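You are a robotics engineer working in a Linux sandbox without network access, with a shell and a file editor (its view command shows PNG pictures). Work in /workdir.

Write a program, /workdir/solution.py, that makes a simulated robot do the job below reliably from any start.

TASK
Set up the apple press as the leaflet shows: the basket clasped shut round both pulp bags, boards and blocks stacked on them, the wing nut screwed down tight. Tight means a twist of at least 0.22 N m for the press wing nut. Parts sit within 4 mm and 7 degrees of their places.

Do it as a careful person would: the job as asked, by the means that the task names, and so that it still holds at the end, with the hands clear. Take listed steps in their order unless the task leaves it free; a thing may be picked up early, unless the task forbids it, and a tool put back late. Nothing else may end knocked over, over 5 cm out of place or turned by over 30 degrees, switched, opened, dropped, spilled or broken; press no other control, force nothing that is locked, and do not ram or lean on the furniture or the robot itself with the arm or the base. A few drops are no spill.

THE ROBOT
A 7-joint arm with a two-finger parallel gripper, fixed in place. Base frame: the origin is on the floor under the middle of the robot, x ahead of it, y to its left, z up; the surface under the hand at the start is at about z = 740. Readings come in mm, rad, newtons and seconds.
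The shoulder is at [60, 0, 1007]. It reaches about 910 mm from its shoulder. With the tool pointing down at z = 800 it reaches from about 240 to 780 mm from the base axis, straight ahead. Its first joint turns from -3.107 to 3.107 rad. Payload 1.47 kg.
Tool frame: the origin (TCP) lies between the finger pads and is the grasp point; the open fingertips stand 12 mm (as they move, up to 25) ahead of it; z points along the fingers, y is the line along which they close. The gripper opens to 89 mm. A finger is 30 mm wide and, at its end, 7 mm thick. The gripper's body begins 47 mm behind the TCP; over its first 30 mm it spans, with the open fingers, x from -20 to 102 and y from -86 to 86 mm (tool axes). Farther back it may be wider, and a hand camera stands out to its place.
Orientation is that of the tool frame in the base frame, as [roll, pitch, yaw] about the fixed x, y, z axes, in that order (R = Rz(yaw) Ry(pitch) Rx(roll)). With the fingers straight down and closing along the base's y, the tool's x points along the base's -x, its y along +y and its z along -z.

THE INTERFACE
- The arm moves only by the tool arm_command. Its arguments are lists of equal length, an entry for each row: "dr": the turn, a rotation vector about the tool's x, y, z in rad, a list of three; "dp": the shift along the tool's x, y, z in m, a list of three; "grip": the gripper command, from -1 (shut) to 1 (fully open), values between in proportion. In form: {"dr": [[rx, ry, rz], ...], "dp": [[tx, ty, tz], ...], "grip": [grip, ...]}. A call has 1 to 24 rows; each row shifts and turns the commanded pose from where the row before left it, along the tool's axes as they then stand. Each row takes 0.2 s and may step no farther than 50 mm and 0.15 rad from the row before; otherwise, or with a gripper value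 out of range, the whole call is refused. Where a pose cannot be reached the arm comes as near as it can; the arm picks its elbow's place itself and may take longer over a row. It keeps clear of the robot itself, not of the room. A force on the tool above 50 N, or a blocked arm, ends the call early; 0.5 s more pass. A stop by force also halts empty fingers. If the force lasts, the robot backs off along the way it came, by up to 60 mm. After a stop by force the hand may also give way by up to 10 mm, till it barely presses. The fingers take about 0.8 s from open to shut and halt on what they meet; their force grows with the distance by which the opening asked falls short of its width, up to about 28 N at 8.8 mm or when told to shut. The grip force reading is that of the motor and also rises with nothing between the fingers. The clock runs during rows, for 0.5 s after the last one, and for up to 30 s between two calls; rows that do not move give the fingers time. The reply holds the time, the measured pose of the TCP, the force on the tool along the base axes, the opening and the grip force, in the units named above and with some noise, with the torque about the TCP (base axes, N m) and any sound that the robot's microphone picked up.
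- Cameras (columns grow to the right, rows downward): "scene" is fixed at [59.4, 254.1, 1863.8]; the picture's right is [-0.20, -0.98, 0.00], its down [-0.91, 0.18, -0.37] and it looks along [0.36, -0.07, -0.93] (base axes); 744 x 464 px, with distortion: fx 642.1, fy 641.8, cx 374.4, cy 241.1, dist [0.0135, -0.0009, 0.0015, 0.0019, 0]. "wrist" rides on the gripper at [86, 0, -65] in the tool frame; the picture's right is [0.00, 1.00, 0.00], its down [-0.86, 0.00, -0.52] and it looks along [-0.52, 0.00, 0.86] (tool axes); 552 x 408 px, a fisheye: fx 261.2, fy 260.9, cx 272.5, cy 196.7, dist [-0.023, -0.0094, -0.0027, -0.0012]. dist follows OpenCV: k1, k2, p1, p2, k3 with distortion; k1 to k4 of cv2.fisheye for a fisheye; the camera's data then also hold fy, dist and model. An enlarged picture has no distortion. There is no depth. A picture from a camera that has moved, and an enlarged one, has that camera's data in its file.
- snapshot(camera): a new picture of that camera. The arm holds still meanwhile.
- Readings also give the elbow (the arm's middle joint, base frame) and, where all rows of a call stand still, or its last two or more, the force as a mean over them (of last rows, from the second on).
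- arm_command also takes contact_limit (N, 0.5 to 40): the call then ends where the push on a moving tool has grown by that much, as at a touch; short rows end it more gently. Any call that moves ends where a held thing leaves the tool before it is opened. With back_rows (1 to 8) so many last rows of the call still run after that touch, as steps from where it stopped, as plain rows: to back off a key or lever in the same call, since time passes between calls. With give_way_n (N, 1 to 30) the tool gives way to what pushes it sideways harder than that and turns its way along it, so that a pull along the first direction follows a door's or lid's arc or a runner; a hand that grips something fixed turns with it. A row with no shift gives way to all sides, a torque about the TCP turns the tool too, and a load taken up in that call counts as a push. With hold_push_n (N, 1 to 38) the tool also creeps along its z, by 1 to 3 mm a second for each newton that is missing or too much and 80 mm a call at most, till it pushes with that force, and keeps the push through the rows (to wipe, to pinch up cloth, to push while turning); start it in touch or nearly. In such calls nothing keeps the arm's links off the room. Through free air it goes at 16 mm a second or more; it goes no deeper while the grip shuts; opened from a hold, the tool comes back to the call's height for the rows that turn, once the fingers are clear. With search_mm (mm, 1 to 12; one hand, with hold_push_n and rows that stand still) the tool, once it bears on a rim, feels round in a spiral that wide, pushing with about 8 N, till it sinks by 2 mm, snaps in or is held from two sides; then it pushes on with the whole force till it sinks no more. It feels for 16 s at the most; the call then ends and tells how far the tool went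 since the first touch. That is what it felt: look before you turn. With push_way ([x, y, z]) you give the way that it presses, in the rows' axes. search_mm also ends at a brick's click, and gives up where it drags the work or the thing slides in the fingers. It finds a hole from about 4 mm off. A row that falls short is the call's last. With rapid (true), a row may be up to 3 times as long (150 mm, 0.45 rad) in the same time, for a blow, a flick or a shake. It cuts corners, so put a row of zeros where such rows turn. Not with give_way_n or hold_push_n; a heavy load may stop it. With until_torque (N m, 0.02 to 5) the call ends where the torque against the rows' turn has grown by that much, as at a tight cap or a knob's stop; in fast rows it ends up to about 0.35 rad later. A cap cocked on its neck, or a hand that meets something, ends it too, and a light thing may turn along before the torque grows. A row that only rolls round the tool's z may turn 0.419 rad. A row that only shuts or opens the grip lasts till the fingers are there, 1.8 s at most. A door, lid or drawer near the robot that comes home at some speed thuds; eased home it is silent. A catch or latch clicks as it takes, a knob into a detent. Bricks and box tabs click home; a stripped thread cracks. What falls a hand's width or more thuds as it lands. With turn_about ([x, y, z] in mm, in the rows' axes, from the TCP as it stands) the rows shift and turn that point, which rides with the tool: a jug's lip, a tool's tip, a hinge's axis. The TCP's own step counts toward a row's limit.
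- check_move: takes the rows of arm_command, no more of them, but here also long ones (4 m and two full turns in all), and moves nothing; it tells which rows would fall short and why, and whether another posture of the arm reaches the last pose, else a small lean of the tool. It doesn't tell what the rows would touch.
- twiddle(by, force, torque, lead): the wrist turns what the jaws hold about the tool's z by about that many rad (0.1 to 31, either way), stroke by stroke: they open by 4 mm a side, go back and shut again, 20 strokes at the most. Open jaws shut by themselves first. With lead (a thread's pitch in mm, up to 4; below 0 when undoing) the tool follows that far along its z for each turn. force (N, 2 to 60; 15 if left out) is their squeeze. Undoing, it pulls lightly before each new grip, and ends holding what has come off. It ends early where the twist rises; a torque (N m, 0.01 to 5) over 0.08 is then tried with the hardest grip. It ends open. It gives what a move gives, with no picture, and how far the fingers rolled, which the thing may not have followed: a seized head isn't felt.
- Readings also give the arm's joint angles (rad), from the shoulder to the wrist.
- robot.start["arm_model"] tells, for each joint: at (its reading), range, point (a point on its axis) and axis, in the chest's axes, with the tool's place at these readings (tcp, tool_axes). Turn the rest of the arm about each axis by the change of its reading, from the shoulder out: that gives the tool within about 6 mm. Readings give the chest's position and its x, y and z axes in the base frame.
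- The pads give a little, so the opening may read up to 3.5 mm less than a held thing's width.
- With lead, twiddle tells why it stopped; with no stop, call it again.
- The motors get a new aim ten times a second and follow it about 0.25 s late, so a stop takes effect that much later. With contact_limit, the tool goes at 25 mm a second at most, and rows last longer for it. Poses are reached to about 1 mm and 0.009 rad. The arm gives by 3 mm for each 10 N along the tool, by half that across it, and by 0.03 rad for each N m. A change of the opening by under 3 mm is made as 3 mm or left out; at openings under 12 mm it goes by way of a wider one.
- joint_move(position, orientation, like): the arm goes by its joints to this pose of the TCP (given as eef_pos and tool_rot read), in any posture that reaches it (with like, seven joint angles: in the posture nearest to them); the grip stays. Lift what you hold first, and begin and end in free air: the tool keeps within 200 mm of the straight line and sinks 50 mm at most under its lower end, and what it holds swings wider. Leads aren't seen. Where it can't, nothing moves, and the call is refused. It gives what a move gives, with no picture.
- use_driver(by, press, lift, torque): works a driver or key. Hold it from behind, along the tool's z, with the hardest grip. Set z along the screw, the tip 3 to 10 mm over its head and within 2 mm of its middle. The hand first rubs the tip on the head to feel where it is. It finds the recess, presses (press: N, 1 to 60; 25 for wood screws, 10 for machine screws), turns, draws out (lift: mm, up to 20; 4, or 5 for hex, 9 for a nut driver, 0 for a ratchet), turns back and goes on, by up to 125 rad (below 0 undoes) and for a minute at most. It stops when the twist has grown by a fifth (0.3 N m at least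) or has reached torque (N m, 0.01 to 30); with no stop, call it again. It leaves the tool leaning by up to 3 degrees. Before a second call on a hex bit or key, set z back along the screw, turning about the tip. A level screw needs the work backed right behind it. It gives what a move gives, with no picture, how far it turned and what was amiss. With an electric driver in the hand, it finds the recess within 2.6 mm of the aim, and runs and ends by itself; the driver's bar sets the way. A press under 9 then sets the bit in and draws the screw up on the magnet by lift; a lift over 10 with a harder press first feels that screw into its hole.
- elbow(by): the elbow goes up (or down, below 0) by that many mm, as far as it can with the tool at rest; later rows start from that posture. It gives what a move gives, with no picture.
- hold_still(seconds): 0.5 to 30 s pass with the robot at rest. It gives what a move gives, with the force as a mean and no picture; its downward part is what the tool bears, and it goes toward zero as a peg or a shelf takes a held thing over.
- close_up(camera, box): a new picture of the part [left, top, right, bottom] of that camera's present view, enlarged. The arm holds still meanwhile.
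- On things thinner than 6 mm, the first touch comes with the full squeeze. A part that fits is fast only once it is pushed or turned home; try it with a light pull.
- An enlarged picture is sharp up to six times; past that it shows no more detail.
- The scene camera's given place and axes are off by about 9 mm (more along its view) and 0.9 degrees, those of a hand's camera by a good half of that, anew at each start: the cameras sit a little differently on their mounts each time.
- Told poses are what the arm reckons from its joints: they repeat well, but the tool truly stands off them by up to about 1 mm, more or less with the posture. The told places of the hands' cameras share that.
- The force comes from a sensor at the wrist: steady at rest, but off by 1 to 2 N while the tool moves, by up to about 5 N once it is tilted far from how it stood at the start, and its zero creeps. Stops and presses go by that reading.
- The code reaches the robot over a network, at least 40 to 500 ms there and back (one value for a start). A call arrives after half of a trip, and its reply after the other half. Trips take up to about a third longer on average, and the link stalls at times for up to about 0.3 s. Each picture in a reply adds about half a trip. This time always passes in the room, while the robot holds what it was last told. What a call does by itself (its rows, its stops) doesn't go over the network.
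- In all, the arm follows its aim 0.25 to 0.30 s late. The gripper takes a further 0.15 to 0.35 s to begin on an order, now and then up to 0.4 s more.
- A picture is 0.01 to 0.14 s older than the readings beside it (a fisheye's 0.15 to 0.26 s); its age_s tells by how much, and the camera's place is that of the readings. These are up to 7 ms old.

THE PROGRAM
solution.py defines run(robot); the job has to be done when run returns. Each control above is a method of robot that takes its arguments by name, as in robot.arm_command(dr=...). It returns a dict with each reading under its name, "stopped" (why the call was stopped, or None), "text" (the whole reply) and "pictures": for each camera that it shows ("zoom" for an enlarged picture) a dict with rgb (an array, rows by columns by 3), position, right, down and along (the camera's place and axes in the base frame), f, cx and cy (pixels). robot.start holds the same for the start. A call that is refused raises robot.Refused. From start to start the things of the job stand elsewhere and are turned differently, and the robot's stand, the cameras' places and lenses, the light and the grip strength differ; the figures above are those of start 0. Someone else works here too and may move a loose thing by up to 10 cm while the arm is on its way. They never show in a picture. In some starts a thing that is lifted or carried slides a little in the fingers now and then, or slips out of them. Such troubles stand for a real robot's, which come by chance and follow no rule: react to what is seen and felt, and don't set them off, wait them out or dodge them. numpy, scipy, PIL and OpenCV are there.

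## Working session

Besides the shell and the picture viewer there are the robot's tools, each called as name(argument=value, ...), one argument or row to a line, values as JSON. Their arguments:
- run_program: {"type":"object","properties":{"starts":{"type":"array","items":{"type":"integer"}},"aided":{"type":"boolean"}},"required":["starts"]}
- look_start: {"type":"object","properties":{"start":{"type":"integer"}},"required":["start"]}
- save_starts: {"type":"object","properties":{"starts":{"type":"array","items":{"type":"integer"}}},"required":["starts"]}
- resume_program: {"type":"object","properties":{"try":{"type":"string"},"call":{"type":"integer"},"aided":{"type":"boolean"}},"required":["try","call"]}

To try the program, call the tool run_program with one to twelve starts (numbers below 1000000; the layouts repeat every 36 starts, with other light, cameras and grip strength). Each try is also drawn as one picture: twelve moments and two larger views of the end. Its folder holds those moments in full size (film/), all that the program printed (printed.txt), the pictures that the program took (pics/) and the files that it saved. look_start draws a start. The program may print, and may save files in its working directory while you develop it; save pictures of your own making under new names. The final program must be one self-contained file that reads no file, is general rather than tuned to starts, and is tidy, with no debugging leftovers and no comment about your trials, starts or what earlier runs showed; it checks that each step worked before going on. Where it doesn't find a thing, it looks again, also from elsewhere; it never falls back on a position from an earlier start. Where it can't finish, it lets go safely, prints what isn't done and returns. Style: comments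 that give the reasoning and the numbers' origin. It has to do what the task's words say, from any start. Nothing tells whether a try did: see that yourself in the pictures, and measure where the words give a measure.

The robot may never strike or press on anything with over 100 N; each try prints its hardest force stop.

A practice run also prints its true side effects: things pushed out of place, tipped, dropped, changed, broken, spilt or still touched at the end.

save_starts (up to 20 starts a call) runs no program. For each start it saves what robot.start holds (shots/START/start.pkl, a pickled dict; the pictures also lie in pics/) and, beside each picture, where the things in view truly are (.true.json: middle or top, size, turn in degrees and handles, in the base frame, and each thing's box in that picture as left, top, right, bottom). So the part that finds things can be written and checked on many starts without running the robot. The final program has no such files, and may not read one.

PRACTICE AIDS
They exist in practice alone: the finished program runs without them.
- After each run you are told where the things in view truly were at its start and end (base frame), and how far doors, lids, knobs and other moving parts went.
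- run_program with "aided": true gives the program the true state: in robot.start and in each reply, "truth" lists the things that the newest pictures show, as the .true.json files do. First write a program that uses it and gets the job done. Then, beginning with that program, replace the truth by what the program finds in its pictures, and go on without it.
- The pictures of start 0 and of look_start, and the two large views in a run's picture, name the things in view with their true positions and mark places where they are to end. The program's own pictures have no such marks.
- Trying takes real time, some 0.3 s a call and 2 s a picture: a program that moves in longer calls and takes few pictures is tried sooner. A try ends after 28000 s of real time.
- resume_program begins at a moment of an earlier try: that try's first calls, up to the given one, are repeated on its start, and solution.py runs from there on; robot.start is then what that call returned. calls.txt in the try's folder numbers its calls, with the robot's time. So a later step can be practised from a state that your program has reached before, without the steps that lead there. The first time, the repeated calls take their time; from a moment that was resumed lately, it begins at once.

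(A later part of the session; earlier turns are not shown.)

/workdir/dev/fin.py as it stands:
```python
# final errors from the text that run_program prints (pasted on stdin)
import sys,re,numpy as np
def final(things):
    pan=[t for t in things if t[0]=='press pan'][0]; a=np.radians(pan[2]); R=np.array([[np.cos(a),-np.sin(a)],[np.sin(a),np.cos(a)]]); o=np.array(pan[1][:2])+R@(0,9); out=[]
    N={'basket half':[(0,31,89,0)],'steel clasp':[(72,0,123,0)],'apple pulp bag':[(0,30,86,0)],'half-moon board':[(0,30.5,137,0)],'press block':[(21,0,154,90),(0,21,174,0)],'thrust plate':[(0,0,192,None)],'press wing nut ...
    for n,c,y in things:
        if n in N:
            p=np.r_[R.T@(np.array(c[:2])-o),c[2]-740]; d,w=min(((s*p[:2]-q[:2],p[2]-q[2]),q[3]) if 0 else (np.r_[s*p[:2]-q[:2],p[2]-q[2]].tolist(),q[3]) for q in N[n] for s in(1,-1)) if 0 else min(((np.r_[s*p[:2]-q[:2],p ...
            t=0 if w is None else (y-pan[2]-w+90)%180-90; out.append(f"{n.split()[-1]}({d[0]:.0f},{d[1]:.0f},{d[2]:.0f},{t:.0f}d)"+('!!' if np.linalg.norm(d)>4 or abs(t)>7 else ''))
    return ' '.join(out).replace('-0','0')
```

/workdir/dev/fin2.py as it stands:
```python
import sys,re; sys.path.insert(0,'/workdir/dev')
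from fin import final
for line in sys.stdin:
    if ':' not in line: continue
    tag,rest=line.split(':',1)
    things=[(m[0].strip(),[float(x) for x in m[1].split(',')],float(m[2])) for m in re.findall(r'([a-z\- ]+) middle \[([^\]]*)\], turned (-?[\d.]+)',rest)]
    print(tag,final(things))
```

```bash
cd /workdir && grep -n "nudge\|seated\|err" runs/062_start112/log.txt | cut -c1-170 | sed -n 8,48p
```

```text
42:    #8 err block [0.1 0.4 0.6] y-0.4 lean 0.7/0 pan [0.8 0.8 0.7] y0.5 lean 0.0/0
46:    #9 err block [0.6 0.9 1.1] y-0.4 lean 0.8/0 pan [0.3 1.5 0.3] y0.6 lean 0.0/0
54:  seated [-0.4  0.5  0.4 -0.5 -1.3  0.4] 0.67 n678
55:    #11 err block [0.4 0.7 0.5] y-0.1 lean 1.4/0 pan [1.  0.9 0.5] y0.5 lean 0.0/0
59:  seated [ 0.3  0.5 -0.9 -0.2 -0.1  0.9] 0.71 n704
60:    #13 err block [ 0.4  0.6 -0.8] y0.4 lean 0.2/0 pan [0.8 0.8 0.6] y0.5 lean 0.0/0
61:  nudge block [2.8 4.4 0. ] [-2.6  0.1] 24
71:  seated [ 2.5  5.1 -0.4 -0.4 -0.4  3.7] 0.73 n669
72:    #15 err block [-0.5  0.3 -0.5] y0.2 lean 0.5/0 pan [0.8 0.9 0.5] y0.5 lean 0.0/0
76:  seated [-1.3  5.1 -1.  -0.5 -0.2  3.7] 0.64 n685
77:    #17 err block [-4.2  0.3 -1. ] y0.2 lean 0.5/0 pan [0.9 0.9 0.5] y0.5 lean 0.0/0
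78:  nudge block [ 1.3 -5.   1. ] [0.2 0.2] 24
89:  seated [ 4.5  0.1  0.1 -0.  -0.9  0.2] 0.69 n688
90:    #19 err block [0.5 0.2 0.1] y-0.3 lean 0.9/0 pan [0.7 0.8 0.5] y0.5 lean 0.0/0
91:  nudge block [-4.6 -0.1 -0.1] [-3.3  0.9] 24
101:  seated [ 3.  -0.6  0.   0.1 -0.8  0.3] 0.68 n682
102:    #21 err block [-0.   0.5 -0. ] y-0.2 lean 0.8/0 pan [0.7 0.7 0.5] y0.5 lean 0.0/0
103:  nudge block [-3.2  0.6 -0. ] [-3.2  0.7] 24
113:  seated [-0.1  0.3 -1.2  0.6 -0.8  0.3] 0.71 n558
114:    #23 err block [ 0.4  0.4 -1.2] y-0.2 lean 1.0/0 pan [0.8 0.7 0.5] y0.5 lean 0.0/0
122:    #24 err block [ 2.   0.1 -0.7] y-0.8 lean 0.0/0
125:    #25 err block [-0.8  0.1 -0.7] y-0.3 lean 0.0/0
130:    #26 err block [-0.6  1.  -0.7] y0.2 lean 0.2/0
137:    #28 err block [-0.4  0.1 -0.2] y0.6 lean 0.1/0 pan [ 0.1  1.  -0. ] y0.5 lean 0.0/0
141:    #29 err block [-0.2  0.1 -0.6] y0.6 lean 0.4/0 pan [ 0.2  1.1 -0. ] y0.5 lean 0.0/0
149:  seated [ 1.4  0.2 -0.   1.   0.   0.1] 0.64 n684
150:    #31 err block [-0.3  0.3 -0.1] y0.5 lean 1.1/0 pan [0.3 1.5 0.4] y0.4 lean 0.0/0
157:    #32 err block [ 1.9  1.3 -0.7] y-0.2 lean 0.0/0
160:    #33 err block [ 0.1 -0.3 -0.7] y0.3 lean 0.0/0
165:    #34 err block [-0.7  0.1 -0.6] y-0.1 lean 0.2/0
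172:    #36 err block [-0.1 -0.4 -0.6] y0.5 lean 0.3/0 pan [ 0.1  0.9 -0.4] y0.4 lean 0.0/0
176:    #37 err block [ 0.3 -0.3 -0.4] y0.5 lean 0.3/0 pan [0.2 1.1 0.2] y0.5 lean 0.0/0
184:  seated [ 0.   0.2  0.1  1.3 -0.4 -0.2] 0.66 n687
185:    #39 err block [0.4 0.7 0.2] y0.3 lean 1.4/0 pan [0.5 1.4 0.6] y0.5 lean 0.0/0
189:  seated [ 0.9  0.5 -0.7  0.9 -0.1 -0.7] 0.59 n737
190:    #41 err block [ 0.5  0.6 -0.6] y-0.2 lean 0.9/0 pan [0.6 1.5 0.6] y0.5 lean 0.0/0
191:  nudge block [2.7 2.3 0. ] [85.8  0.9] 24
201:  seated [ 3.1  2.6 -0.2  0.6 -0.   2.4] 0.66 n661
202:    #43 err block [ 0.4  0.5 -0.2] y-0.1 lean 0.6/0 pan [0.3 1.3 0.5] y0.4 lean 0.0/0
206:  seated [3.4 1.8 3.8 0.9 1.6 2.3] 0.62 n717
207:    #45 err block [ 0.7 -0.2  3.8] y-0.3 lean 1.8/0 pan [0.3 1.4 0.5] y0.5 lean 0.0/0
```

resume_program(
  try="049_start112",
  call=114,
  aided=true,
)

```text
start 112: the program ran to its end; ended at 455 s after 51 calls; force stops 0; side effects: none; picture: runs/063_start112/film.png
truly, at the start (base frame, mm): press pan middle [537.0, 7.0, 847.0], turned -94.0 degrees; basket half middle [448.0, 201.0, 787.0], turned -85.0 degrees; steel clasp middle [538.0, -308.0, 769.0], turned -85.0 degrees; apple pulp bag middle [507.0, 426.0, 784.0], turned 81.0 degrees; half-moon board middle [287.0, 148.0, 747.0], turned 91.0 degrees; basket half middle [555.0, 258.0, 787.0], turned -73.0 degrees; steel clasp middle [543.0, -358.0, 769.0], turned -85.0 degrees; apple pulp bag middle [396.0, 439.0, 784.0], turned -123.0 degrees; half-moon board middle [367.0, 300.0, 747.0], turned -85.0 degrees; press block middle [508.0, -184.0, 750.0], turned 132.0 degrees; press block middle [351.0, -104.0, 750.0], turned -9.0 degrees; press block middle [401.0, -199.0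, 750.0], turned 23.0 degrees; press block middle [619.0, -161.0, 750.0], turned -82.0 degrees; thrust plate middle [337.0, -3.0, 748.0], turned 84.0 degrees; press wing nut middle [443.0, -390.0, 752.0], turned 128.0 degrees
truly, at the end (base frame, mm): press pan middle [537.0, 7.0, 847.0], turned -94.0 degrees; basket half middle [514.0, 10.0, 829.0], turned 86.0 degrees; steel clasp middle [551.0, 79.0, 863.0], turned 87.0 degrees; apple pulp bag middle [507.0, 426.0, 784.0], turned 81.0 degrees; half-moon board middle [287.0, 148.0, 747.0], turned 91.0 degrees; basket half middle [578.0, 6.0, 829.0], turned -94.0 degrees; steel clasp middle [541.0, -64.0, 863.0], turned 86.0 degrees; apple pulp bag middle [396.0, 439.0, 784.0], turned -123.0 degrees; half-moon board middle [367.0, 300.0, 747.0], turned -85.0 degrees; press block middle [508.0, -184.0, 750.0], turned 132.0 degrees; press block middle [351.0, -104.0, 750.0], turned -9.0 degrees; press block middle [401.0, -199.0, 750.0], turned 23.0 degrees; press block middle [619.0, -161.0, 750.0], turned -82.0 degrees; thrust plate middle [337.0, -3.0, 748.0], turned 84.0 degrees; press wing nut middle [443.0, -390.0, 752.0], turned 128.0 degrees; leaflet middle [778.0, 318.0, 873.0], turned -89.0 degrees
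dropped [414.3 -14.7 801.8]
The clasp slipped out of the fingers.
Trying again, since the clasp was not where it was thought to be.
seated []
```

```bash
cd /workdir; grep -n "==\|LOST\|SLIP\|seated" runs/063_start112/log.txt | cut -c1-170
```

```text
2:== clasp cost 0.0 drop 0 [-84.5   8. ] [86.6  8. ] [ 3.5 -0.  64.8]
21:SLIP clasp [415.3 -15.1 827.9]
22:LOST clasp Lost('the clasp was not where it was thought to be')
33:== clasp cost 6.1 drop 0 [93.4 45. ] [-93.4 -45. ] [-25.2   0.   45.1]
68:  seated [-0.5  1.   0.2  0.1 -0.1  0.1] 0.56 n1020
```

```bash
cd /workdir && python dev/build.py solution.py && awk 'length>120' solution.py; python dev/unused.py solution.py; cp solution.py tmp/final_v4.py; cp -r src tmp/src_v4; diff tmp/final_v3.py solution.py
```

```text
2341 lines, longest 120
local leave_out clear 914
local leave_out clear 913
1105c1105
< TOPS = dict(plate=level(arc(32, n=16)[1:], 5), nut=level([(0, 0)], 24), clasp=level([(2.5, 0), (-2.5, 0)], 37),
---
> TOPS = dict(plate=level(arc(32, n=16)[1:], 5), nut=level([(0, 0)], 24),
1106a1107
>             clasp=np.array([(x, y, z) for x in (-2.5, 2.5) for y, z in ((0, 37), (6, 42), (-6, 42))]),
1885a1887,1892
>     def handy(self, thing, places):
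>         """Those of some poses at which the hand would have room to take a part from straight above."""
>         choice = [g for g in fetching_grasps(thing.kind) if (thing.T @ g.skew @ g.T)[2, 2] < -0.995]
>         planner, choice = self.planner(thing), sorted(choice, key=lambda g: g.cost)[:12]
>         return [T for T in places if planner.plan(Thing(thing.kind, T), choice, [T], LIFT * UP, self.solids(thing), 0)]
> 
1900,1901c1907,1911
<         for least in (35, 20, 5):
<             better = [goal for goal, room in zip(goals, rooms) if room > max(least, now + 5)]
---
>         wishes = [[goal for goal, room in zip(goals, rooms) if room > max(least, now + 5)] for least in (35, 20, 5)]
>         if thing.kind == "clasp" and not self.handy(thing, [thing.T]):
>             # It is so flat that the gripper's body, 172 mm wide, comes down beside the basket.
>             wishes.insert(0, self.handy(thing, [goal for goal, room in zip(goals, rooms) if room > 5]))
>         for better in wishes:
1931,1932c1941,1943
< # What is checked again after bags and boards, or after a mishap with one, since they rub on the basket halves.
< DISTURBED = dict(bag=("basket", "clasp"), board=("clasp",))
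---
> # What is checked again after a step, or after a mishap in it: bags and boards rub on the basket halves, and a
> # finger passes within a few millimetres of the next block.
> DISTURBED = dict(bag=("basket", "clasp"), board=("clasp",), block=("block",))
2094c2105,2106
<         """Measures a basket half or a clasp again, and eases it back into its seat if need be."""
---
>         """Measures a basket half, a clasp or a block again, and eases it back into its seat if need be."""
>         choice = grasps(part.kind)
2096c2108
<             shift, goal = self.inspect(part, part.seat)[0], self.pan.T @ part.seat
---
>             (shift, turn), goal = self.inspect(part, part.seat), self.pan.T @ part.seat
2099a2112,2114
>             elif part.kind == "block":
>                 amiss = norm(shift[:2]) > 2.7 or turn > 4.5
>                 choice = [g._replace(opening=g.width + LET_GO) for g in choice]
2102c2117
<             if not (amiss and self.ease(part, grasps(part.kind), goal, 10)):
---
>             if not (amiss and self.ease(part, choice, goal, 10)):
2108c2123,2125
<             if part.kind in DISTURBED.get(kind, ()):
---
>             # Of the blocks, 20 mm high, only the top layer can be reached.
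>             buried = part.kind == "block" and part.middle[2] < self.press[-1].middle[2] - 10
>             if part.kind in DISTURBED.get(kind, ()) and not buried:
2131c2148,2149
<                 self.arm.jaws(g.opening)
---
>                 # Beside a block's neighbour there is only room to open as far as for letting go.
>                 self.arm.jaws(g.width + LET_GO if thing.kind == "block" else g.opening)
```

run_program(
  starts=[188,189,190,191,192,193,194,195,196,197],
  aided=false,
)

```text
start 188: the program ran to its end; ended at 1583 s after 631 calls; force stops 0; side effects: none; picture: runs/064_start188/film.png
truly, at the start (base frame, mm): press pan middle [551.0, 100.0, 847.0], turned -90.0 degrees; basket half middle [318.0, 104.0, 787.0], turned 160.0 degrees; steel clasp middle [570.0, -312.0, 769.0], turned -83.0 degrees; apple pulp bag middle [425.0, 658.0, 784.0], turned 10.0 degrees; half-moon board middle [413.0, 256.0, 747.0], turned -155.0 degrees; basket half middle [629.0, 345.0, 787.0], turned -95.0 degrees; steel clasp middle [576.0, -361.0, 769.0], turned -83.0 degrees; apple pulp bag middle [562.0, 589.0, 784.0], turned -21.0 degrees; half-moon board middle [402.0, 488.0, 747.0], turned 166.0 degrees; press block middle [508.0, -43.0, 750.0], turned -26.0 degrees; press block middle [495.0, -285.0, 750.0], turned 58.0 degrees; press block middle [609.0, -108.0, 750.0], turned -32.0 degrees; press block middle [470.0, -138.0, 750.0], turned 68.0 degrees; thrust plate middle [381.0, -74.0, 748.0], turned -69.0 degrees; press wing nut middle [416.0, -359.0, 752.0], turned 92.0 degrees
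truly, at the end (base frame, mm): press pan middle [551.0, 100.0, 847.0], turned -90.0 degrees; basket half middle [593.0, 100.0, 829.0], turned -90.0 degrees; steel clasp middle [561.0, 171.0, 863.0], turned -87.0 degrees; apple pulp bag middle [589.0, 100.0, 826.0], turned -92.0 degrees; half-moon board middle [529.0, 99.0, 877.0], turned 89.0 degrees; basket half middle [528.0, 99.0, 829.0], turned 90.0 degrees; steel clasp middle [561.0, 27.0, 863.0], turned -90.0 degrees; half-moon board middle [593.0, 101.0, 877.0], turned -90.0 degrees; press block middle [563.0, 121.0, 894.0], turned 0.0 degrees; press block middle [541.0, 98.0, 914.0], turned 90.0 degrees; press block middle [583.0, 100.0, 914.0], turned -89.0 degrees; press block middle [561.0, 79.0, 894.0], turned -180.0 degrees; thrust plate middle [561.0, 99.0, 932.0], turned -161.0 degrees; press wing nut middle [560.0, 100.0, 952.0], turned -76.0 degrees
Trying again, since the block was not where it was thought to be.
The nut is tight, at 0.35 N m.

start 189: the program ran to its end; ended at 1413 s after 570 calls; force stops 0; side effects: none; picture: runs/064_start189/film.png
truly, at the start (base frame, mm): press pan middle [550.0, 126.0, 847.0], turned 91.0 degrees; basket half middle [466.0, 321.0, 787.0], turned -88.0 degrees; steel clasp middle [491.0, -262.0, 769.0], turned -111.0 degrees; apple pulp bag middle [601.0, 475.0, 784.0], turned -131.0 degrees; half-moon board middle [301.0, 271.0, 747.0], turned 50.0 degrees; basket half middle [591.0, 326.0, 787.0], turned -86.0 degrees; steel clasp middle [473.0, -309.0, 769.0], turned -111.0 degrees; apple pulp bag middle [462.0, 473.0, 784.0], turned 82.0 degrees; half-moon board middle [359.0, 436.0, 747.0], turned 142.0 degrees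; press block middle [395.0, 237.0, 750.0], turned -75.0 degrees; press block middle [569.0, -123.0, 750.0], turned -38.0 degrees; press block middle [421.0, -190.0, 750.0], turned -162.0 degrees; press block middle [444.0, -61.0, 750.0], turned -96.0 degrees; thrust plate middle [340.0, -282.0, 748.0], turned 110.0 degrees; press wing nut middle [336.0, 31.0, 752.0], turned -126.0 degrees
truly, at the end (base frame, mm): press pan middle [550.0, 126.0, 847.0], turned 91.0 degrees; basket half middle [509.0, 124.0, 829.0], turned 92.0 degrees; steel clasp middle [540.0, 197.0, 863.0], turned -87.0 degrees; half-moon board middle [573.0, 126.0, 877.0], turned -88.0 degrees; basket half middle [574.0, 127.0, 829.0], turned -88.0 degrees; steel clasp middle [544.0, 53.0, 863.0], turned 93.0 degrees; apple pulp bag middle [512.0, 126.0, 826.0], turned 92.0 degrees; half-moon board middle [510.0, 124.0, 877.0], turned 91.0 degrees; press block middle [541.0, 105.0, 894.0], turned -179.0 degrees; press block middle [562.0, 126.0, 914.0], turned -89.0 degrees; press block middle [520.0, 126.0, 914.0], turned -89.0 degrees; press block middle [541.0, 147.0, 894.0], turned 1.0 degrees; thrust plate middle [540.0, 126.0, 932.0], turned 50.0 degrees; press wing nut middle [541.0, 126.0, 952.0], turned -76.0 degrees
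The block slipped out of the fingers.
Trying again, since the block was not where it was thought to be.
The nut is tight, at 0.48 N m.

start 190: the program ran to its end; ended at 1440 s after 552 calls; force stops 0; side effects: none; picture: runs/064_start190/film.png
truly, at the start (base frame, mm): press pan middle [541.0, 76.0, 847.0], turned -90.0 degrees; basket half middle [463.0, 348.0, 787.0], turned -98.0 degrees; steel clasp middle [568.0, -297.0, 769.0], turned -128.0 degrees; apple pulp bag middle [605.0, 487.0, 784.0], turned 20.0 degrees; half-moon board middle [335.0, 367.0, 747.0], turned -9.0 degrees; basket half middle [593.0, 321.0, 787.0], turned -104.0 degrees; steel clasp middle [537.0, -337.0, 769.0], turned -128.0 degrees; apple pulp bag middle [502.0, 521.0, 784.0], turned -93.0 degrees; half-moon board middle [344.0, 486.0, 747.0], turned -47.0 degrees; press block middle [576.0, -68.0, 750.0], turned -3.0 degrees; press block middle [518.0, -125.0, 750.0], turned -178.0 degrees; press block middle [576.0, -192.0, 750.0], turned 40.0 degrees; press block middle [329.0, -198.0, 750.0], turned -77.0 degrees; thrust plate middle [359.0, 65.0, 748.0], turned -138.0 degrees; press wing nut middle [335.0, -355.0, 752.0], turned -114.0 degrees; leaflet middle [771.0, -160.0, 873.0], turned 90.0 degrees
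truly, at the end (base frame, mm): press pan middle [541.0, 76.0, 847.0], turned -90.0 degrees; basket half middle [518.0, 76.0, 829.0], turned 91.0 degrees; steel clasp middle [551.0, 5.0, 863.0], turned 91.0 degrees; apple pulp bag middle [578.0, 76.0, 826.0], turned -92.0 degrees; half-moon board middle [581.0, 78.0, 877.0], turned -90.0 degrees; basket half middle [582.0, 77.0, 829.0], turned -90.0 degrees; steel clasp middle [550.0, 149.0, 863.0], turned -88.0 degrees; apple pulp bag middle [522.0, 76.0, 826.0], turned 90.0 degrees; half-moon board middle [519.0, 76.0, 877.0], turned 90.0 degrees; press block middle [551.0, 55.0, 894.0], turned 1.0 degrees; press block middle [550.0, 96.0, 894.0], turned -180.0 degrees; press block middle [571.0, 74.0, 914.0], turned 90.0 degrees; press block middle [528.0, 76.0, 914.0], turned -91.0 degrees; thrust plate middle [550.0, 75.0, 932.0], turned 128.0 degrees; press wing nut middle [550.0, 76.0, 952.0], turned 83.0 degrees
The nut is tight, at 0.43 N m.

start 191: the program ran to its end; ended at 1935 s after 764 calls; force stops 0; side effects: none; picture: runs/064_start191/film.png
truly, at the start (base frame, mm): press pan middle [374.0, 469.0, 847.0], turned -46.0 degrees; basket half middle [231.0, 351.0, 787.0], turned -64.0 degrees; steel clasp middle [601.0, 263.0, 769.0], turned -32.0 degrees; apple pulp bag middle [182.0, 574.0, 784.0], turned -54.0 degrees; half-moon board middle [97.0, 512.0, 747.0], turned -44.0 degrees; basket half middle [215.0, 712.0, 787.0], turned -54.0 degrees; steel clasp middle [643.0, 236.0, 769.0], turned -32.0 degrees; apple pulp bag middle [10.0, 792.0, 784.0], turned -34.0 degrees; half-moon board middle [-37.0, 664.0, 747.0], turned 1.0 degrees; press block middle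 [715.0, 251.0, 750.0], turned -56.0 degrees; press block middle [544.0, 179.0, 750.0], turned -98.0 degrees; press block middle [475.0, 75.0, 750.0], turned -40.0 degrees; press block middle [377.0, 184.0, 750.0], turned 164.0 degrees; thrust plate middle [419.0, 289.0, 748.0], turned -15.0 degrees; press wing nut middle [702.0, 58.0, 752.0], turned -162.0 degrees
truly, at the end (base frame, mm): press pan middle [374.0, 469.0, 847.0], turned -46.0 degrees; basket half middle [404.0, 499.0, 829.0], turned -47.0 degrees; steel clasp middle [430.0, 425.0, 863.0], turned -47.0 degrees; apple pulp bag middle [358.0, 454.0, 826.0], turned 134.0 degrees; half-moon board middle [404.0, 499.0, 877.0], turned -46.0 degrees; basket half middle [357.0, 454.0, 829.0], turned 134.0 degrees; steel clasp middle [331.0, 528.0, 863.0], turned -46.0 degrees; apple pulp bag middle [401.0, 500.0, 826.0], turned -46.0 degrees; half-moon board middle [357.0, 456.0, 877.0], turned 134.0 degrees; press block middle [397.0, 492.0, 914.0], turned 132.0 degrees; press block middle [366.0, 494.0, 894.0], turned -137.0 degrees; press block middle [364.0, 463.0, 914.0], turned 131.0 degrees; press block middle [396.0, 462.0, 894.0], turned -137.0 degrees; thrust plate middle [380.0, 476.0, 932.0], turned -65.0 degrees; press wing nut middle [380.0, 476.0, 952.0], turned -50.0 degrees
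Trying again, since the basket was not where it was thought to be.
Trying again, since the board was not where it was thought to be.
Trying again, since the board was not where it was thought to be.
Trying again, since the board was not where it was thought to be.
The nut is tight, at 0.36 N m.

start 192: the program ran to its end; ended at 1507 s after 653 calls; force stops 0; side effects: none; picture: runs/064_start192/film.png
truly, at the start (base frame, mm): press pan middle [551.0, 50.0, 847.0], turned -90.0 degrees; basket half middle [459.0, 268.0, 787.0], turned -92.0 degrees; steel clasp middle [612.0, -266.0, 769.0], turned -87.0 degrees; apple pulp bag middle [439.0, 537.0, 784.0], turned 173.0 degrees; half-moon board middle [354.0, 248.0, 747.0], turned 72.0 degrees; basket half middle [582.0, 272.0, 787.0], turned -127.0 degrees; steel clasp middle [614.0, -316.0, 769.0], turned -87.0 degrees; apple pulp bag middle [532.0, 425.0, 784.0], turned 30.0 degrees; half-moon board middle [314.0, 388.0, 747.0], turned 76.0 degrees; press block middle [458.0, -145.0, 750.0], turned -8.0 degrees; press block middle [366.0, -2.0, 750.0], turned -102.0 degrees; press block middle [414.0, -274.0, 750.0], turned -87.0 degrees; press block middle [507.0, -233.0, 750.0], turned 162.0 degrees; thrust plate middle [381.0, 126.0, 748.0], turned 76.0 degrees; press wing nut middle [350.0, -273.0, 752.0], turned 91.0 degrees
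truly, at the end (base frame, mm): press pan middle [551.0, 50.0, 847.0], turned -90.0 degrees; basket half middle [592.0, 50.0, 829.0], turned -89.0 degrees; steel clasp middle [561.0, -23.0, 863.0], turned -90.0 degrees; apple pulp bag middle [591.0, 50.0, 826.0], turned -88.0 degrees; half-moon board middle [529.0, 48.0, 877.0], turned 90.0 degrees; basket half middle [528.0, 49.0, 829.0], turned 90.0 degrees; steel clasp middle [560.0, 121.0, 863.0], turned 93.0 degrees; apple pulp bag middle [531.0, 51.0, 826.0], turned 91.0 degrees; half-moon board middle [592.0, 50.0, 877.0], turned -89.0 degrees; press block middle [561.0, 30.0, 894.0], turned 0.0 degrees; press block middle [561.0, 72.0, 894.0], turned 179.0 degrees; press block middle [582.0, 49.0, 914.0], turned -90.0 degrees; press block middle [538.0, 50.0, 914.0], turned -90.0 degrees; thrust plate middle [560.0, 51.0, 932.0], turned 161.0 degrees; press wing nut middle [560.0, 50.0, 952.0], turned 97.0 degrees
The bag slipped out of the fingers.
Trying again, since the bag was not where it was thought to be.
Trying again, since the bag was not where it was thought to be.
The block slipped out of the fingers.
Trying again, since the block was not where it was thought to be.
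The nut is tight, at 0.39 N m.

start 193: the program ran to its end; ended at 1540 s after 570 calls; force stops 0; side effects: none; picture: runs/064_start193/film.png
truly, at the start (base frame, mm): press pan middle [534.0, 51.0, 847.0], turned -87.0 degrees; basket half middle [391.0, 306.0, 787.0], turned 15.0 degrees; steel clasp middle [616.0, -341.0, 769.0], turned -99.0 degrees; apple pulp bag middle [586.0, 506.0, 784.0], turned 92.0 degrees; half-moon board middle [320.0, 125.0, 747.0], turned -107.0 degrees; basket half middle [601.0, 283.0, 787.0], turned -83.0 degrees; steel clasp middle [609.0, -391.0, 769.0], turned -99.0 degrees; apple pulp bag middle [413.0, 526.0, 784.0], turned 178.0 degrees; half-moon board middle [339.0, 440.0, 747.0], turned 165.0 degrees; press block middle [388.0, 113.0, 750.0], turned 95.0 degrees; press block middle [569.0, -137.0, 750.0], turned -100.0 degrees; press block middle [348.0, -217.0, 750.0], turned -22.0 degrees; press block middle [451.0, -315.0, 750.0], turned -165.0 degrees; thrust plate middle [485.0, -218.0, 748.0], turned -14.0 degrees; press wing nut middle [376.0, -124.0, 752.0], turned 175.0 degrees; clasp holder middle [613.0, -365.0, 752.0], turned -99.0 degrees
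truly, at the end (base frame, mm): press pan middle [534.0, 51.0, 847.0], turned -87.0 degrees; basket half middle [511.0, 50.0, 829.0], turned 93.0 degrees; steel clasp middle [547.0, -20.0, 863.0], turned -88.0 degrees; apple pulp bag middle [573.0, 52.0, 826.0], turned -90.0 degrees; half-moon board middle [573.0, 51.0, 877.0], turned -87.0 degrees; basket half middle [575.0, 52.0, 829.0], turned -87.0 degrees; steel clasp middle [539.0, 123.0, 863.0], turned -90.0 degrees; apple pulp bag middle [513.0, 50.0, 826.0], turned 96.0 degrees; half-moon board middle [512.0, 51.0, 877.0], turned 93.0 degrees; press block middle [544.0, 30.0, 894.0], turned 3.0 degrees; press block middle [542.0, 73.0, 894.0], turned 3.0 degrees; press block middle [565.0, 53.0, 914.0], turned -89.0 degrees; press block middle [523.0, 52.0, 914.0], turned 92.0 degrees; thrust plate middle [543.0, 51.0, 932.0], turned -105.0 degrees; press wing nut middle [543.0, 52.0, 952.0], turned -109.0 degrees
The block slipped out of the fingers.
Trying again, since the block was not where it was thought to be.
The nut is tight, at 0.36 N m.

start 194: the program ran to its end; ended at 1418 s after 523 calls; force stops 0; side effects: none; picture: runs/064_start194/film.png
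truly, at the start (base frame, mm): press pan middle [545.0, 3.0, 847.0], turned -89.0 degrees; basket half middle [323.0, 426.0, 787.0], turned 91.0 degrees; steel clasp middle [549.0, -315.0, 769.0], turned -86.0 degrees; apple pulp bag middle [405.0, 290.0, 784.0], turned -177.0 degrees; half-moon board middle [367.0, 20.0, 747.0], turned 174.0 degrees; basket half middle [535.0, 211.0, 787.0], turned -94.0 degrees; steel clasp middle [553.0, -365.0, 769.0], turned -86.0 degrees; apple pulp bag middle [548.0, 471.0, 784.0], turned -68.0 degrees; half-moon board middle [405.0, 174.0, 747.0], turned 171.0 degrees; press block middle [634.0, -411.0, 750.0], turned -99.0 degrees; press block middle [367.0, -75.0, 750.0], turned -67.0 degrees; press block middle [427.0, -172.0, 750.0], turned 162.0 degrees; press block middle [478.0, -434.0, 750.0], turned 88.0 degrees; thrust plate middle [381.0, -357.0, 748.0], turned -171.0 degrees; press wing nut middle [534.0, -212.0, 752.0], turned 74.0 degrees; clasp holder middle [551.0, -338.0, 752.0], turned -86.0 degrees
truly, at the end (base frame, mm): press pan middle [545.0, 3.0, 847.0], turned -89.0 degrees; basket half middle [586.0, 2.0, 829.0], turned -89.0 degrees; steel clasp middle [553.0, 73.0, 863.0], turned -91.0 degrees; half-moon board middle [585.0, 2.0, 877.0], turned -89.0 degrees; basket half middle [523.0, 2.0, 829.0], turned 91.0 degrees; steel clasp middle [556.0, -70.0, 863.0], turned 90.0 degrees; apple pulp bag middle [584.0, 4.0, 826.0], turned -86.0 degrees; half-moon board middle [523.0, 1.0, 877.0], turned 91.0 degrees; press block middle [534.0, 4.0, 914.0], turned 91.0 degrees; press block middle [555.0, 25.0, 894.0], turned -180.0 degrees; press block middle [555.0, -18.0, 894.0], turned -179.0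 degrees; press block middle [576.0, 3.0, 914.0], turned 90.0 degrees; thrust plate middle [555.0, 3.0, 932.0], turned -89.0 degrees; press wing nut middle [554.0, 3.0, 952.0], turned -94.0 degrees
The nut is tight, at 0.37 N m.

start 195: the program ran to its end; ended at 1532 s after 649 calls; force stops 2, the hardest at 50 N; side effects: none; picture: runs/064_start195/film.png
truly, at the start (base frame, mm): press pan middle [382.0, 452.0, 847.0], turned -48.0 degrees; basket half middle [-3.0, 640.0, 787.0], turned 153.0 degrees; steel clasp middle [641.0, 280.0, 769.0], turned -56.0 degrees; apple pulp bag middle [147.0, 765.0, 784.0], turned 86.0 degrees; half-moon board middle [156.0, 558.0, 747.0], turned 113.0 degrees; basket half middle [259.0, 654.0, 787.0], turned -34.0 degrees; steel clasp middle [669.0, 239.0, 769.0], turned -56.0 degrees; apple pulp bag middle [78.0, 452.0, 784.0], turned -178.0 degrees; half-moon board middle [191.0, 363.0, 747.0], turned -152.0 degrees; press block middle [334.0, 224.0, 750.0], turned 34.0 degrees; press block middle [783.0, 87.0, 750.0], turned 94.0 degrees; press block middle [537.0, 238.0, 750.0], turned -4.0 degrees; press block middle [534.0, 357.0, 750.0], turned -146.0 degrees; thrust plate middle [640.0, 77.0, 748.0], turned -179.0 degrees; press wing nut middle [401.0, 122.0, 752.0], turned 113.0 degrees; clasp holder middle [654.0, 261.0, 752.0], turned -56.0 degrees
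truly, at the end (base frame, mm): press pan middle [298.0, 470.0, 847.0], turned -54.0 degrees; basket half middle [279.0, 457.0, 829.0], turned 126.0 degrees; steel clasp middle [347.0, 418.0, 863.0], turned -53.0 degrees; apple pulp bag middle [281.0, 458.0, 826.0], turned 126.0 degrees; half-moon board middle [278.0, 458.0, 877.0], turned 126.0 degrees; basket half middle [331.0, 495.0, 829.0], turned -55.0 degrees; steel clasp middle [263.0, 534.0, 863.0], turned -54.0 degrees; apple pulp bag middle [330.0, 494.0, 826.0], turned -54.0 degrees; half-moon board middle [331.0, 495.0, 877.0], turned -54.0 degrees; press block middle [317.0, 459.0, 894.0], turned 36.0 degrees; press block middle [286.0, 464.0, 914.0], turned 126.0 degrees; press block middle [321.0, 490.0, 914.0], turned 126.0 degrees; press block middle [293.0, 493.0, 894.0], turned -144.0 degrees; thrust plate middle [306.0, 476.0, 932.0], turned 126.0 degrees; press wing nut middle [305.0, 475.0, 952.0], turned -22.0 degrees
Trying again, since the pan was not where it was thought to be.
The nut is tight, at 0.36 N m.

start 196: the program ran to its end; ended at 1374 s after 614 calls; force stops 0; side effects: none; picture: runs/064_start196/film.png
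truly, at the start (base frame, mm): press pan middle [549.0, 38.0, 847.0], turned -89.0 degrees; basket half middle [480.0, 263.0, 787.0], turned -80.0 degrees; steel clasp middle [586.0, -290.0, 769.0], turned -79.0 degrees; apple pulp bag middle [465.0, 448.0, 784.0], turned 110.0 degrees; half-moon board middle [331.0, 78.0, 747.0], turned 109.0 degrees; basket half middle [642.0, 266.0, 787.0], turned -91.0 degrees; steel clasp middle [596.0, -340.0, 769.0], turned -79.0 degrees; apple pulp bag middle [356.0, 314.0, 784.0], turned 47.0 degrees; half-moon board middle [321.0, 444.0, 747.0], turned -106.0 degrees; press block middle [329.0, -89.0, 750.0], turned 175.0 degrees; press block middle [469.0, -362.0, 750.0], turned 68.0 degrees; press block middle [556.0, -433.0, 750.0], turned -77.0 degrees; press block middle [516.0, -178.0, 750.0], turned 47.0 degrees; thrust plate middle [349.0, -360.0, 748.0], turned -68.0 degrees; press wing nut middle [373.0, -187.0, 752.0], turned 31.0 degrees; clasp holder middle [591.0, -314.0, 752.0], turned -79.0 degrees
truly, at the end (base frame, mm): press pan middle [549.0, 38.0, 847.0], turned -89.0 degrees; basket half middle [591.0, 39.0, 829.0], turned -89.0 degrees; steel clasp middle [557.0, 111.0, 863.0], turned -89.0 degrees; half-moon board middle [526.0, 37.0, 877.0], turned 91.0 degrees; basket half middle [526.0, 38.0, 829.0], turned 91.0 degrees; steel clasp middle [559.0, -33.0, 863.0], turned 93.0 degrees; apple pulp bag middle [588.0, 38.0, 826.0], turned -90.0 degrees; half-moon board middle [590.0, 38.0, 877.0], turned -89.0 degrees; press block middle [558.0, 59.0, 894.0], turned -179.0 degrees; press block middle [581.0, 38.0, 914.0], turned 91.0 degrees; press block middle [538.0, 38.0, 914.0], turned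 90.0 degrees; press block middle [560.0, 17.0, 894.0], turned 1.0 degrees; thrust plate middle [558.0, 38.0, 932.0], turned -161.0 degrees; press wing nut middle [558.0, 38.0, 952.0], turned 99.0 degrees
The board slipped out of the fingers.
Trying again, since the board was not where it was thought to be.
The nut is tight, at 0.39 N m.

start 197: the program ran to its end; ended at 1364 s after 538 calls; force stops 0; side effects: none; picture: runs/064_start197/film.png
truly, at the start (base frame, mm): press pan middle [545.0, -21.0, 847.0], turned -92.0 degrees; basket half middle [480.0, 229.0, 787.0], turned -100.0 degrees; steel clasp middle [560.0, -376.0, 769.0], turned -90.0 degrees; apple pulp bag middle [587.0, 476.0, 784.0], turned 37.0 degrees; half-moon board middle [354.0, 175.0, 747.0], turned 7.0 degrees; basket half middle [602.0, 231.0, 787.0], turned 66.0 degrees; steel clasp middle [560.0, -426.0, 769.0], turned -90.0 degrees; apple pulp bag middle [460.0, 475.0, 784.0], turned -129.0 degrees; half-moon board middle [365.0, 317.0, 747.0], turned 104.0 degrees; press block middle [490.0, -370.0, 750.0], turned 65.0 degrees; press block middle [388.0, 78.0, 750.0], turned 113.0 degrees; press block middle [596.0, -181.0, 750.0], turned -22.0 degrees; press block middle [632.0, -382.0, 750.0], turned 85.0 degrees; thrust plate middle [427.0, -193.0, 748.0], turned -59.0 degrees; press wing nut middle [386.0, -329.0, 752.0], turned 134.0 degrees
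truly, at the end (base frame, mm): press pan middle [545.0, -21.0, 847.0], turned -92.0 degrees; basket half middle [586.0, -23.0, 829.0], turned -92.0 degrees; steel clasp middle [552.0, -93.0, 863.0], turned 87.0 degrees; apple pulp bag middle [526.0, -20.0, 826.0], turned 85.0 degrees; half-moon board middle [585.0, -23.0, 877.0], turned -91.0 degrees; basket half middle [521.0, -20.0, 829.0], turned 88.0 degrees; steel clasp middle [556.0, 50.0, 863.0], turned 86.0 degrees; apple pulp bag middle [585.0, -22.0, 826.0], turned -92.0 degrees; half-moon board middle [523.0, -21.0, 877.0], turned 88.0 degrees; press block middle [532.0, -20.0, 914.0], turned 88.0 degrees; press block middle [554.0, -42.0, 894.0], turned -2.0 degrees; press block middle [556.0, -1.0, 894.0], turned -2.0 degrees; press block middle [574.0, -22.0, 914.0], turned -92.0 degrees; thrust plate middle [553.0, -21.0, 932.0], turned 28.0 degrees; press wing nut middle [554.0, -21.0, 952.0], turned -89.0 degrees
The nut is tight, at 0.36 N m.
Not done: a bag sits 4.1 mm and 3 degrees off its place
```

```bash
cd /workdir && sed -i "s/({d\[0\]:.0f},{d\[1\]:.0f},{d\[2\]:.0f},{t:.0f}d)/({np.linalg.norm(d):.1f},{abs(t):.0f}d)/; s/.replace('-0','0')//" dev/fin.py && python dev/fin2.py <<'EOF'
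188: press pan middle [551.0, 100.0, 847.0], turned -90.0 degrees; basket half middle [593.0, 100.0, 829.0], turned -90.0 degrees; steel clasp middle [561.0, 171.0, 863.0], turned -87.0 degrees; apple pulp bag middle [589.0, 100.0, 826.0], turned -92.0 degrees; half-moon board middle [529.0, 99.0, 877.0], turned 89.0 degrees; basket half middle [528.0, 99.0, 829.0], turned 90.0 degrees; steel clasp middle [561.0, 27.0, 863.0], turned -90.0 degrees; half-moon board middle [593.0, 101.0, 877.0], turned -90.0 degrees; press block middle [563.0, 121.0, 894.0], turned 0.0 degrees; press block middle [541.0, 98.0, 914.0], turned 90.0 degrees; press block middle [583.0, 100.0, 914.0], turned -89.0 degrees; press block middle [561.0, 79.0, 894.0], turned -180.0 degrees; thrust plate middle [561.0, 99.0, 932.0], turned -161.0 degrees; press wing nut middle [560.0, 100.0, 952.0], turned -76.0 degrees
189: press pan middle [550.0, 126.0, 847.0], turned 91.0 degrees; basket half middle [509.0, 124.0, 829.0], turned 92.0 degrees; steel clasp middle [540.0, 197.0, 863.0], turned -87.0 degrees; half-moon board middle [573.0, 126.0, 877.0], turned -88.0 degrees; basket half middle [574.0, 127.0, 829.0], turned -88.0 degrees; steel clasp middle [544.0, 53.0, 863.0], turned 93.0 degrees; apple pulp bag middle [512.0, 126.0, 826.0], turned 92.0 degrees; half-moon board middle [510.0, 124.0, 877.0], turned 91.0 degrees; press block middle [541.0, 105.0, 894.0], turned -179.0 degrees; press block middle [562.0, 126.0, 914.0], turned -89.0 degrees; press block middle [520.0, 126.0, 914.0], turned -89.0 degrees; press block middle [541.0, 147.0, 894.0], turned 1.0 degrees; thrust plate middle [540.0, 126.0, 932.0], turned 50.0 degrees; press wing nut middle [541.0, 126.0, 952.0], turned -76.0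 degrees
190: press pan middle [541.0, 76.0, 847.0], turned -90.0 degrees; basket half middle [518.0, 76.0, 829.0], turned 91.0 degrees; steel clasp middle [551.0, 5.0, 863.0], turned 91.0 degrees; apple pulp bag middle [578.0, 76.0, 826.0], turned -92.0 degrees; half-moon board middle [581.0, 78.0, 877.0], turned -90.0 degrees; basket half middle [582.0, 77.0, 829.0], turned -90.0 degrees; steel clasp middle [550.0, 149.0, 863.0], turned -88.0 degrees; apple pulp bag middle [522.0, 76.0, 826.0], turned 90.0 degrees; half-moon board middle [519.0, 76.0, 877.0], turned 90.0 degrees; press block middle [551.0, 55.0, 894.0], turned 1.0 degrees; press block middle [550.0, 96.0, 894.0], turned -180.0 degrees; press block middle [571.0, 74.0, 914.0], turned 90.0 degrees; press block middle [528.0, 76.0, 914.0], turned -91.0 degrees; thrust plate middle [550.0, 75.0, 932.0], turned 128.0 degrees; press wing nut middle [550.0, 76.0, 952.0], turned 83.0 degrees
191: press pan middle [374.0, 469.0, 847.0], turned -46.0 degrees; basket half middle [404.0, 499.0, 829.0], turned -47.0 degrees; steel clasp middle [430.0, 425.0, 863.0], turned -47.0 degrees; apple pulp bag middle [358.0, 454.0, 826.0], turned 134.0 degrees; half-moon board middle [404.0, 499.0, 877.0], turned -46.0 degrees; basket half middle [357.0, 454.0, 829.0], turned 134.0 degrees; steel clasp middle [331.0, 528.0, 863.0], turned -46.0 degrees; apple pulp bag middle [401.0, 500.0, 826.0], turned -46.0 degrees; half-moon board middle [357.0, 456.0, 877.0], turned 134.0 degrees; press block middle [397.0, 492.0, 914.0], turned 132.0 degrees; press block middle [366.0, 494.0, 894.0], turned -137.0 degrees; press block middle [364.0, 463.0, 914.0], turned 131.0 degrees; press block middle [396.0, 462.0, 894.0], turned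 -137.0 degrees; thrust plate middle [380.0, 476.0, 932.0], turned -65.0 degrees; press wing nut middle [380.0, 476.0, 952.0], turned -50.0 degrees
192: press pan middle [551.0, 50.0, 847.0], turned -90.0 degrees; basket half middle [592.0, 50.0, 829.0], turned -89.0 degrees; steel clasp middle [561.0, -23.0, 863.0], turned -90.0 degrees; apple pulp bag middle [591.0, 50.0, 826.0], turned -88.0 degrees; half-moon board middle [529.0, 48.0, 877.0], turned 90.0 degrees; basket half middle [528.0, 49.0, 829.0], turned 90.0 degrees; steel clasp middle [560.0, 121.0, 863.0], turned 93.0 degrees; apple pulp bag middle [531.0, 51.0, 826.0], turned 91.0 degrees; half-moon board middle [592.0, 50.0, 877.0], turned -89.0 degrees; press block middle [561.0, 30.0, 894.0], turned 0.0 degrees; press block middle [561.0, 72.0, 894.0], turned 179.0 degrees; press block middle [582.0, 49.0, 914.0], turned -90.0 degrees; press block middle [538.0, 50.0, 914.0], turned -90.0 degrees; thrust plate middle [560.0, 51.0, 932.0], turned 161.0 degrees; press wing nut middle [560.0, 50.0, 952.0], turned 97.0 degrees
193: press pan middle [534.0, 51.0, 847.0], turned -87.0 degrees; basket half middle [511.0, 50.0, 829.0], turned 93.0 degrees; steel clasp middle [547.0, -20.0, 863.0], turned -88.0 degrees; apple pulp bag middle [573.0, 52.0, 826.0], turned -90.0 degrees; half-moon board middle [573.0, 51.0, 877.0], turned -87.0 degrees; basket half middle [575.0, 52.0, 829.0], turned -87.0 degrees; steel clasp middle [539.0, 123.0, 863.0], turned -90.0 degrees; apple pulp bag middle [513.0, 50.0, 826.0], turned 96.0 degrees; half-moon board middle [512.0, 51.0, 877.0], turned 93.0 degrees; press block middle [544.0, 30.0, 894.0], turned 3.0 degrees; press block middle [542.0, 73.0, 894.0], turned 3.0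 degrees; press block middle [565.0, 53.0, 914.0], turned -89.0 degrees; press block middle [523.0, 52.0, 914.0], turned 92.0 degrees; thrust plate middle [543.0, 51.0, 932.0], turned -105.0 degrees; press wing nut middle [543.0, 52.0, 952.0], turned -109.0 degrees
194: press pan middle [545.0, 3.0, 847.0], turned -89.0 degrees; basket half middle [586.0, 2.0, 829.0], turned -89.0 degrees; steel clasp middle [553.0, 73.0, 863.0], turned -91.0 degrees; half-moon board middle [585.0, 2.0, 877.0], turned -89.0 degrees; basket half middle [523.0, 2.0, 829.0], turned 91.0 degrees; steel clasp middle [556.0, -70.0, 863.0], turned 90.0 degrees; apple pulp bag middle [584.0, 4.0, 826.0], turned -86.0 degrees; half-moon board middle [523.0, 1.0, 877.0], turned 91.0 degrees; press block middle [534.0, 4.0, 914.0], turned 91.0 degrees; press block middle [555.0, 25.0, 894.0], turned -180.0 degrees; press block middle [555.0, -18.0, 894.0], turned -179.0 degrees; press block middle [576.0, 3.0, 914.0], turned 90.0 degrees; thrust plate middle [555.0, 3.0, 932.0], turned -89.0 degrees; press wing nut middle [554.0, 3.0, 952.0], turned -94.0 degrees
195: press pan middle [298.0, 470.0, 847.0], turned -54.0 degrees; basket half middle [279.0, 457.0, 829.0], turned 126.0 degrees; steel clasp middle [347.0, 418.0, 863.0], turned -53.0 degrees; apple pulp bag middle [281.0, 458.0, 826.0], turned 126.0 degrees; half-moon board middle [278.0, 458.0, 877.0], turned 126.0 degrees; basket half middle [331.0, 495.0, 829.0], turned -55.0 degrees; steel clasp middle [263.0, 534.0, 863.0], turned -54.0 degrees; apple pulp bag middle [330.0, 494.0, 826.0], turned -54.0 degrees; half-moon board middle [331.0, 495.0, 877.0], turned -54.0 degrees; press block middle [317.0, 459.0, 894.0], turned 36.0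 degrees; press block middle [286.0, 464.0, 914.0], turned 126.0 degrees; press block middle [321.0, 490.0, 914.0], turned 126.0 degrees; press block middle [293.0, 493.0, 894.0], turned -144.0 degrees; thrust plate middle [306.0, 476.0, 932.0], turned 126.0 degrees; press wing nut middle [305.0, 475.0, 952.0], turned -22.0 degrees
196: press pan middle [549.0, 38.0, 847.0], turned -89.0 degrees; basket half middle [591.0, 39.0, 829.0], turned -89.0 degrees; steel clasp middle [557.0, 111.0, 863.0], turned -89.0 degrees; half-moon board middle [526.0, 37.0, 877.0], turned 91.0 degrees; basket half middle [526.0, 38.0, 829.0], turned 91.0 degrees; steel clasp middle [559.0, -33.0, 863.0], turned 93.0 degrees; apple pulp bag middle [588.0, 38.0, 826.0], turned -90.0 degrees; half-moon board middle [590.0, 38.0, 877.0], turned -89.0 degrees; press block middle [558.0, 59.0, 894.0], turned -179.0 degrees; press block middle [581.0, 38.0, 914.0], turned 91.0 degrees; press block middle [538.0, 38.0, 914.0], turned 90.0 degrees; press block middle [560.0, 17.0, 894.0], turned 1.0 degrees; thrust plate middle [558.0, 38.0, 932.0], turned -161.0 degrees; press wing nut middle [558.0, 38.0, 952.0], turned 99.0 degrees
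197: press pan middle [545.0, -21.0, 847.0], turned -92.0 degrees; basket half middle [586.0, -23.0, 829.0], turned -92.0 degrees; steel clasp middle [552.0, -93.0, 863.0], turned 87.0 degrees; apple pulp bag middle [526.0, -20.0, 826.0], turned 85.0 degrees; half-moon board middle [585.0, -23.0, 877.0], turned -91.0 degrees; basket half middle [521.0, -20.0, 829.0], turned 88.0 degrees; steel clasp middle [556.0, 50.0, 863.0], turned 86.0 degrees; apple pulp bag middle [585.0, -22.0, 826.0], turned -92.0 degrees; half-moon board middle [523.0, -21.0, 877.0], turned 88.0 degrees; press block middle [532.0, -20.0, 914.0], turned 88.0 degrees; press block middle [554.0, -42.0, 894.0], turned -2.0 degrees; press block middle [556.0, -1.0, 894.0], turned -2.0 degrees; press block middle [574.0, -22.0, 914.0], turned -92.0 degrees; thrust plate middle [553.0, -21.0, 932.0], turned 28.0 degrees; press wing nut middle [554.0, -21.0, 952.0], turned -89.0 degrees
EOF
grep -n -i "stop\|force" runs/064_start195/calls.txt | head; head -5 runs/064_start195/calls.txt; cmp solution.py runs/064_start195/solution.py && cmp solution.py tmp/final_v4.py && echo same; grep -n -i "open(\|pickle\|truth\|LOG\|import " solution.py | head -20; grep -n -i "#.*\(trial\|start [0-9]\|earlier run\|practice\|run [0-9]\)" solution.py
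```

```text
188 half(2.0,0d) clasp(1.4,3d) bag(1.0,2d) board(1.1,1d) half(1.4,0d) clasp(1.4,0d) board(2.7,0d) block(3.0,0d) block(2.8,0d) block(2.0,1d) block(1.0,0d) plate(1.4,0d) nut(0.0,0d)
189 half(1.6,1d) clasp(0.9,2d) board(1.5,1d) half(2.1,1d) clasp(1.9,2d) bag(1.2,1d) board(1.4,0d) block(0.4,0d) block(0.2,0d) block(0.5,0d) block(0.4,0d) plate(1.0,0d) nut(0.2,0d)
190 half(1.0,1d) clasp(1.4,1d) bag(2.0,2d) board(2.1,0d) half(1.4,0d) clasp(1.0,2d) bag(2.0,0d) board(0.5,0d) block(1.0,1d) block(1.0,0d) block(2.0,0d) block(1.0,1d) plate(1.0,0d) nut(0.0,0d)
191 half(2.5,1d) clasp(1.6,1d) bag(1.0,0d) board(3.0,0d) half(1.2,0d) clasp(1.1,0d) bag(4.0,0d)!! board(2.5,0d) block(2.6,2d) block(3.6,1d) block(2.7,3d) block(2.1,1d) plate(0.9,0d) nut(0.9,0d)
192 half(1.0,1d) clasp(1.4,0d) bag(1.0,2d) board(2.1,0d) half(1.4,0d) clasp(1.0,3d) bag(1.4,1d) board(1.5,1d) block(1.4,0d) block(1.4,1d) block(1.4,0d) block(1.0,0d) plate(1.0,0d) nut(0.0,0d)
193 half(1.0,0d) clasp(0.5,1d) bag(1.0,3d) board(2.1,0d) half(1.5,0d) clasp(0.4,3d) bag(0.1,3d) board(1.2,0d) block(0.5,0d) block(0.6,0d) block(1.1,2d) block(1.9,1d) plate(0.5,0d) nut(0.5,0d)
194 half(2.0,0d) clasp(2.2,2d) board(1.8,0d) half(0.6,0d) clasp(1.4,1d) bag(0.3,3d) board(1.7,0d) block(1.6,0d) block(1.6,1d) block(0.7,0d) block(1.1,1d) plate(1.0,0d) nut(0.2,0d)
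195 half(1.2,0d) clasp(1.1,1d) bag(0.3,0d) board(2.7,0d) half(1.6,1d) clasp(0.5,0d) bag(1.2,0d) board(2.1,0d) block(0.9,0d) block(2.5,0d) block(2.7,0d) block(0.7,0d) plate(1.0,0d) nut(0.4,0d)
196 half(2.0,0d) clasp(0.9,0d) board(1.6,0d) half(1.1,0d) clasp(0.9,2d) bag(0.7,1d) board(1.7,0d) block(0.4,0d) block(2.1,0d) block(1.0,1d) block(1.6,0d) plate(0.2,0d) nut(0.2,0d)
197 half(1.2,0d) clasp(0.6,1d) bag(2.0,3d) board(0.8,1d) half(2.0,0d) clasp(0.8,2d) bag(1.1,0d) board(0.9,0d) block(1.2,0d) block(0.8,0d) block(1.4,0d) block(1.0,0d) plate(1.0,0d) nut(0.3,0d)
1 2.1 s arm_command
2 2.2 s close_up
3 4.1 s arm_command
4 4.2 s close_up
5 6.3 s arm_command
same
12:import collections
13:import contextlib
14:import copy
15:import functools
16:import itertools
18:import cv2
19:import numpy as np
20:from scipy.spatial import ConvexHull, KDTree
21:from scipy.spatial.transform import Rotation
106:# How the materials differ from the table in the logarithms of brightness, redness and blueness (measured).
353:        # Logarithms make edges equally strong in light and shade; the offset tames grain in the dark.
354:        log = np.log(cv2.GaussianBlur(self.rgb.astype(np.float32), (0, 0), 0.8) + 12)
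355:        self.tones = np.dstack([log.mean(2), 2 * (log[..., 0] - log[..., 1]), 2 * (log[..., 2] - log[..., 1])])
903:        bare = cv2.morphologyEx((self.layer(0, BARE) > 0.6).astype(np.uint8), cv2.MORPH_OPEN, np.ones((7, 7)))
```

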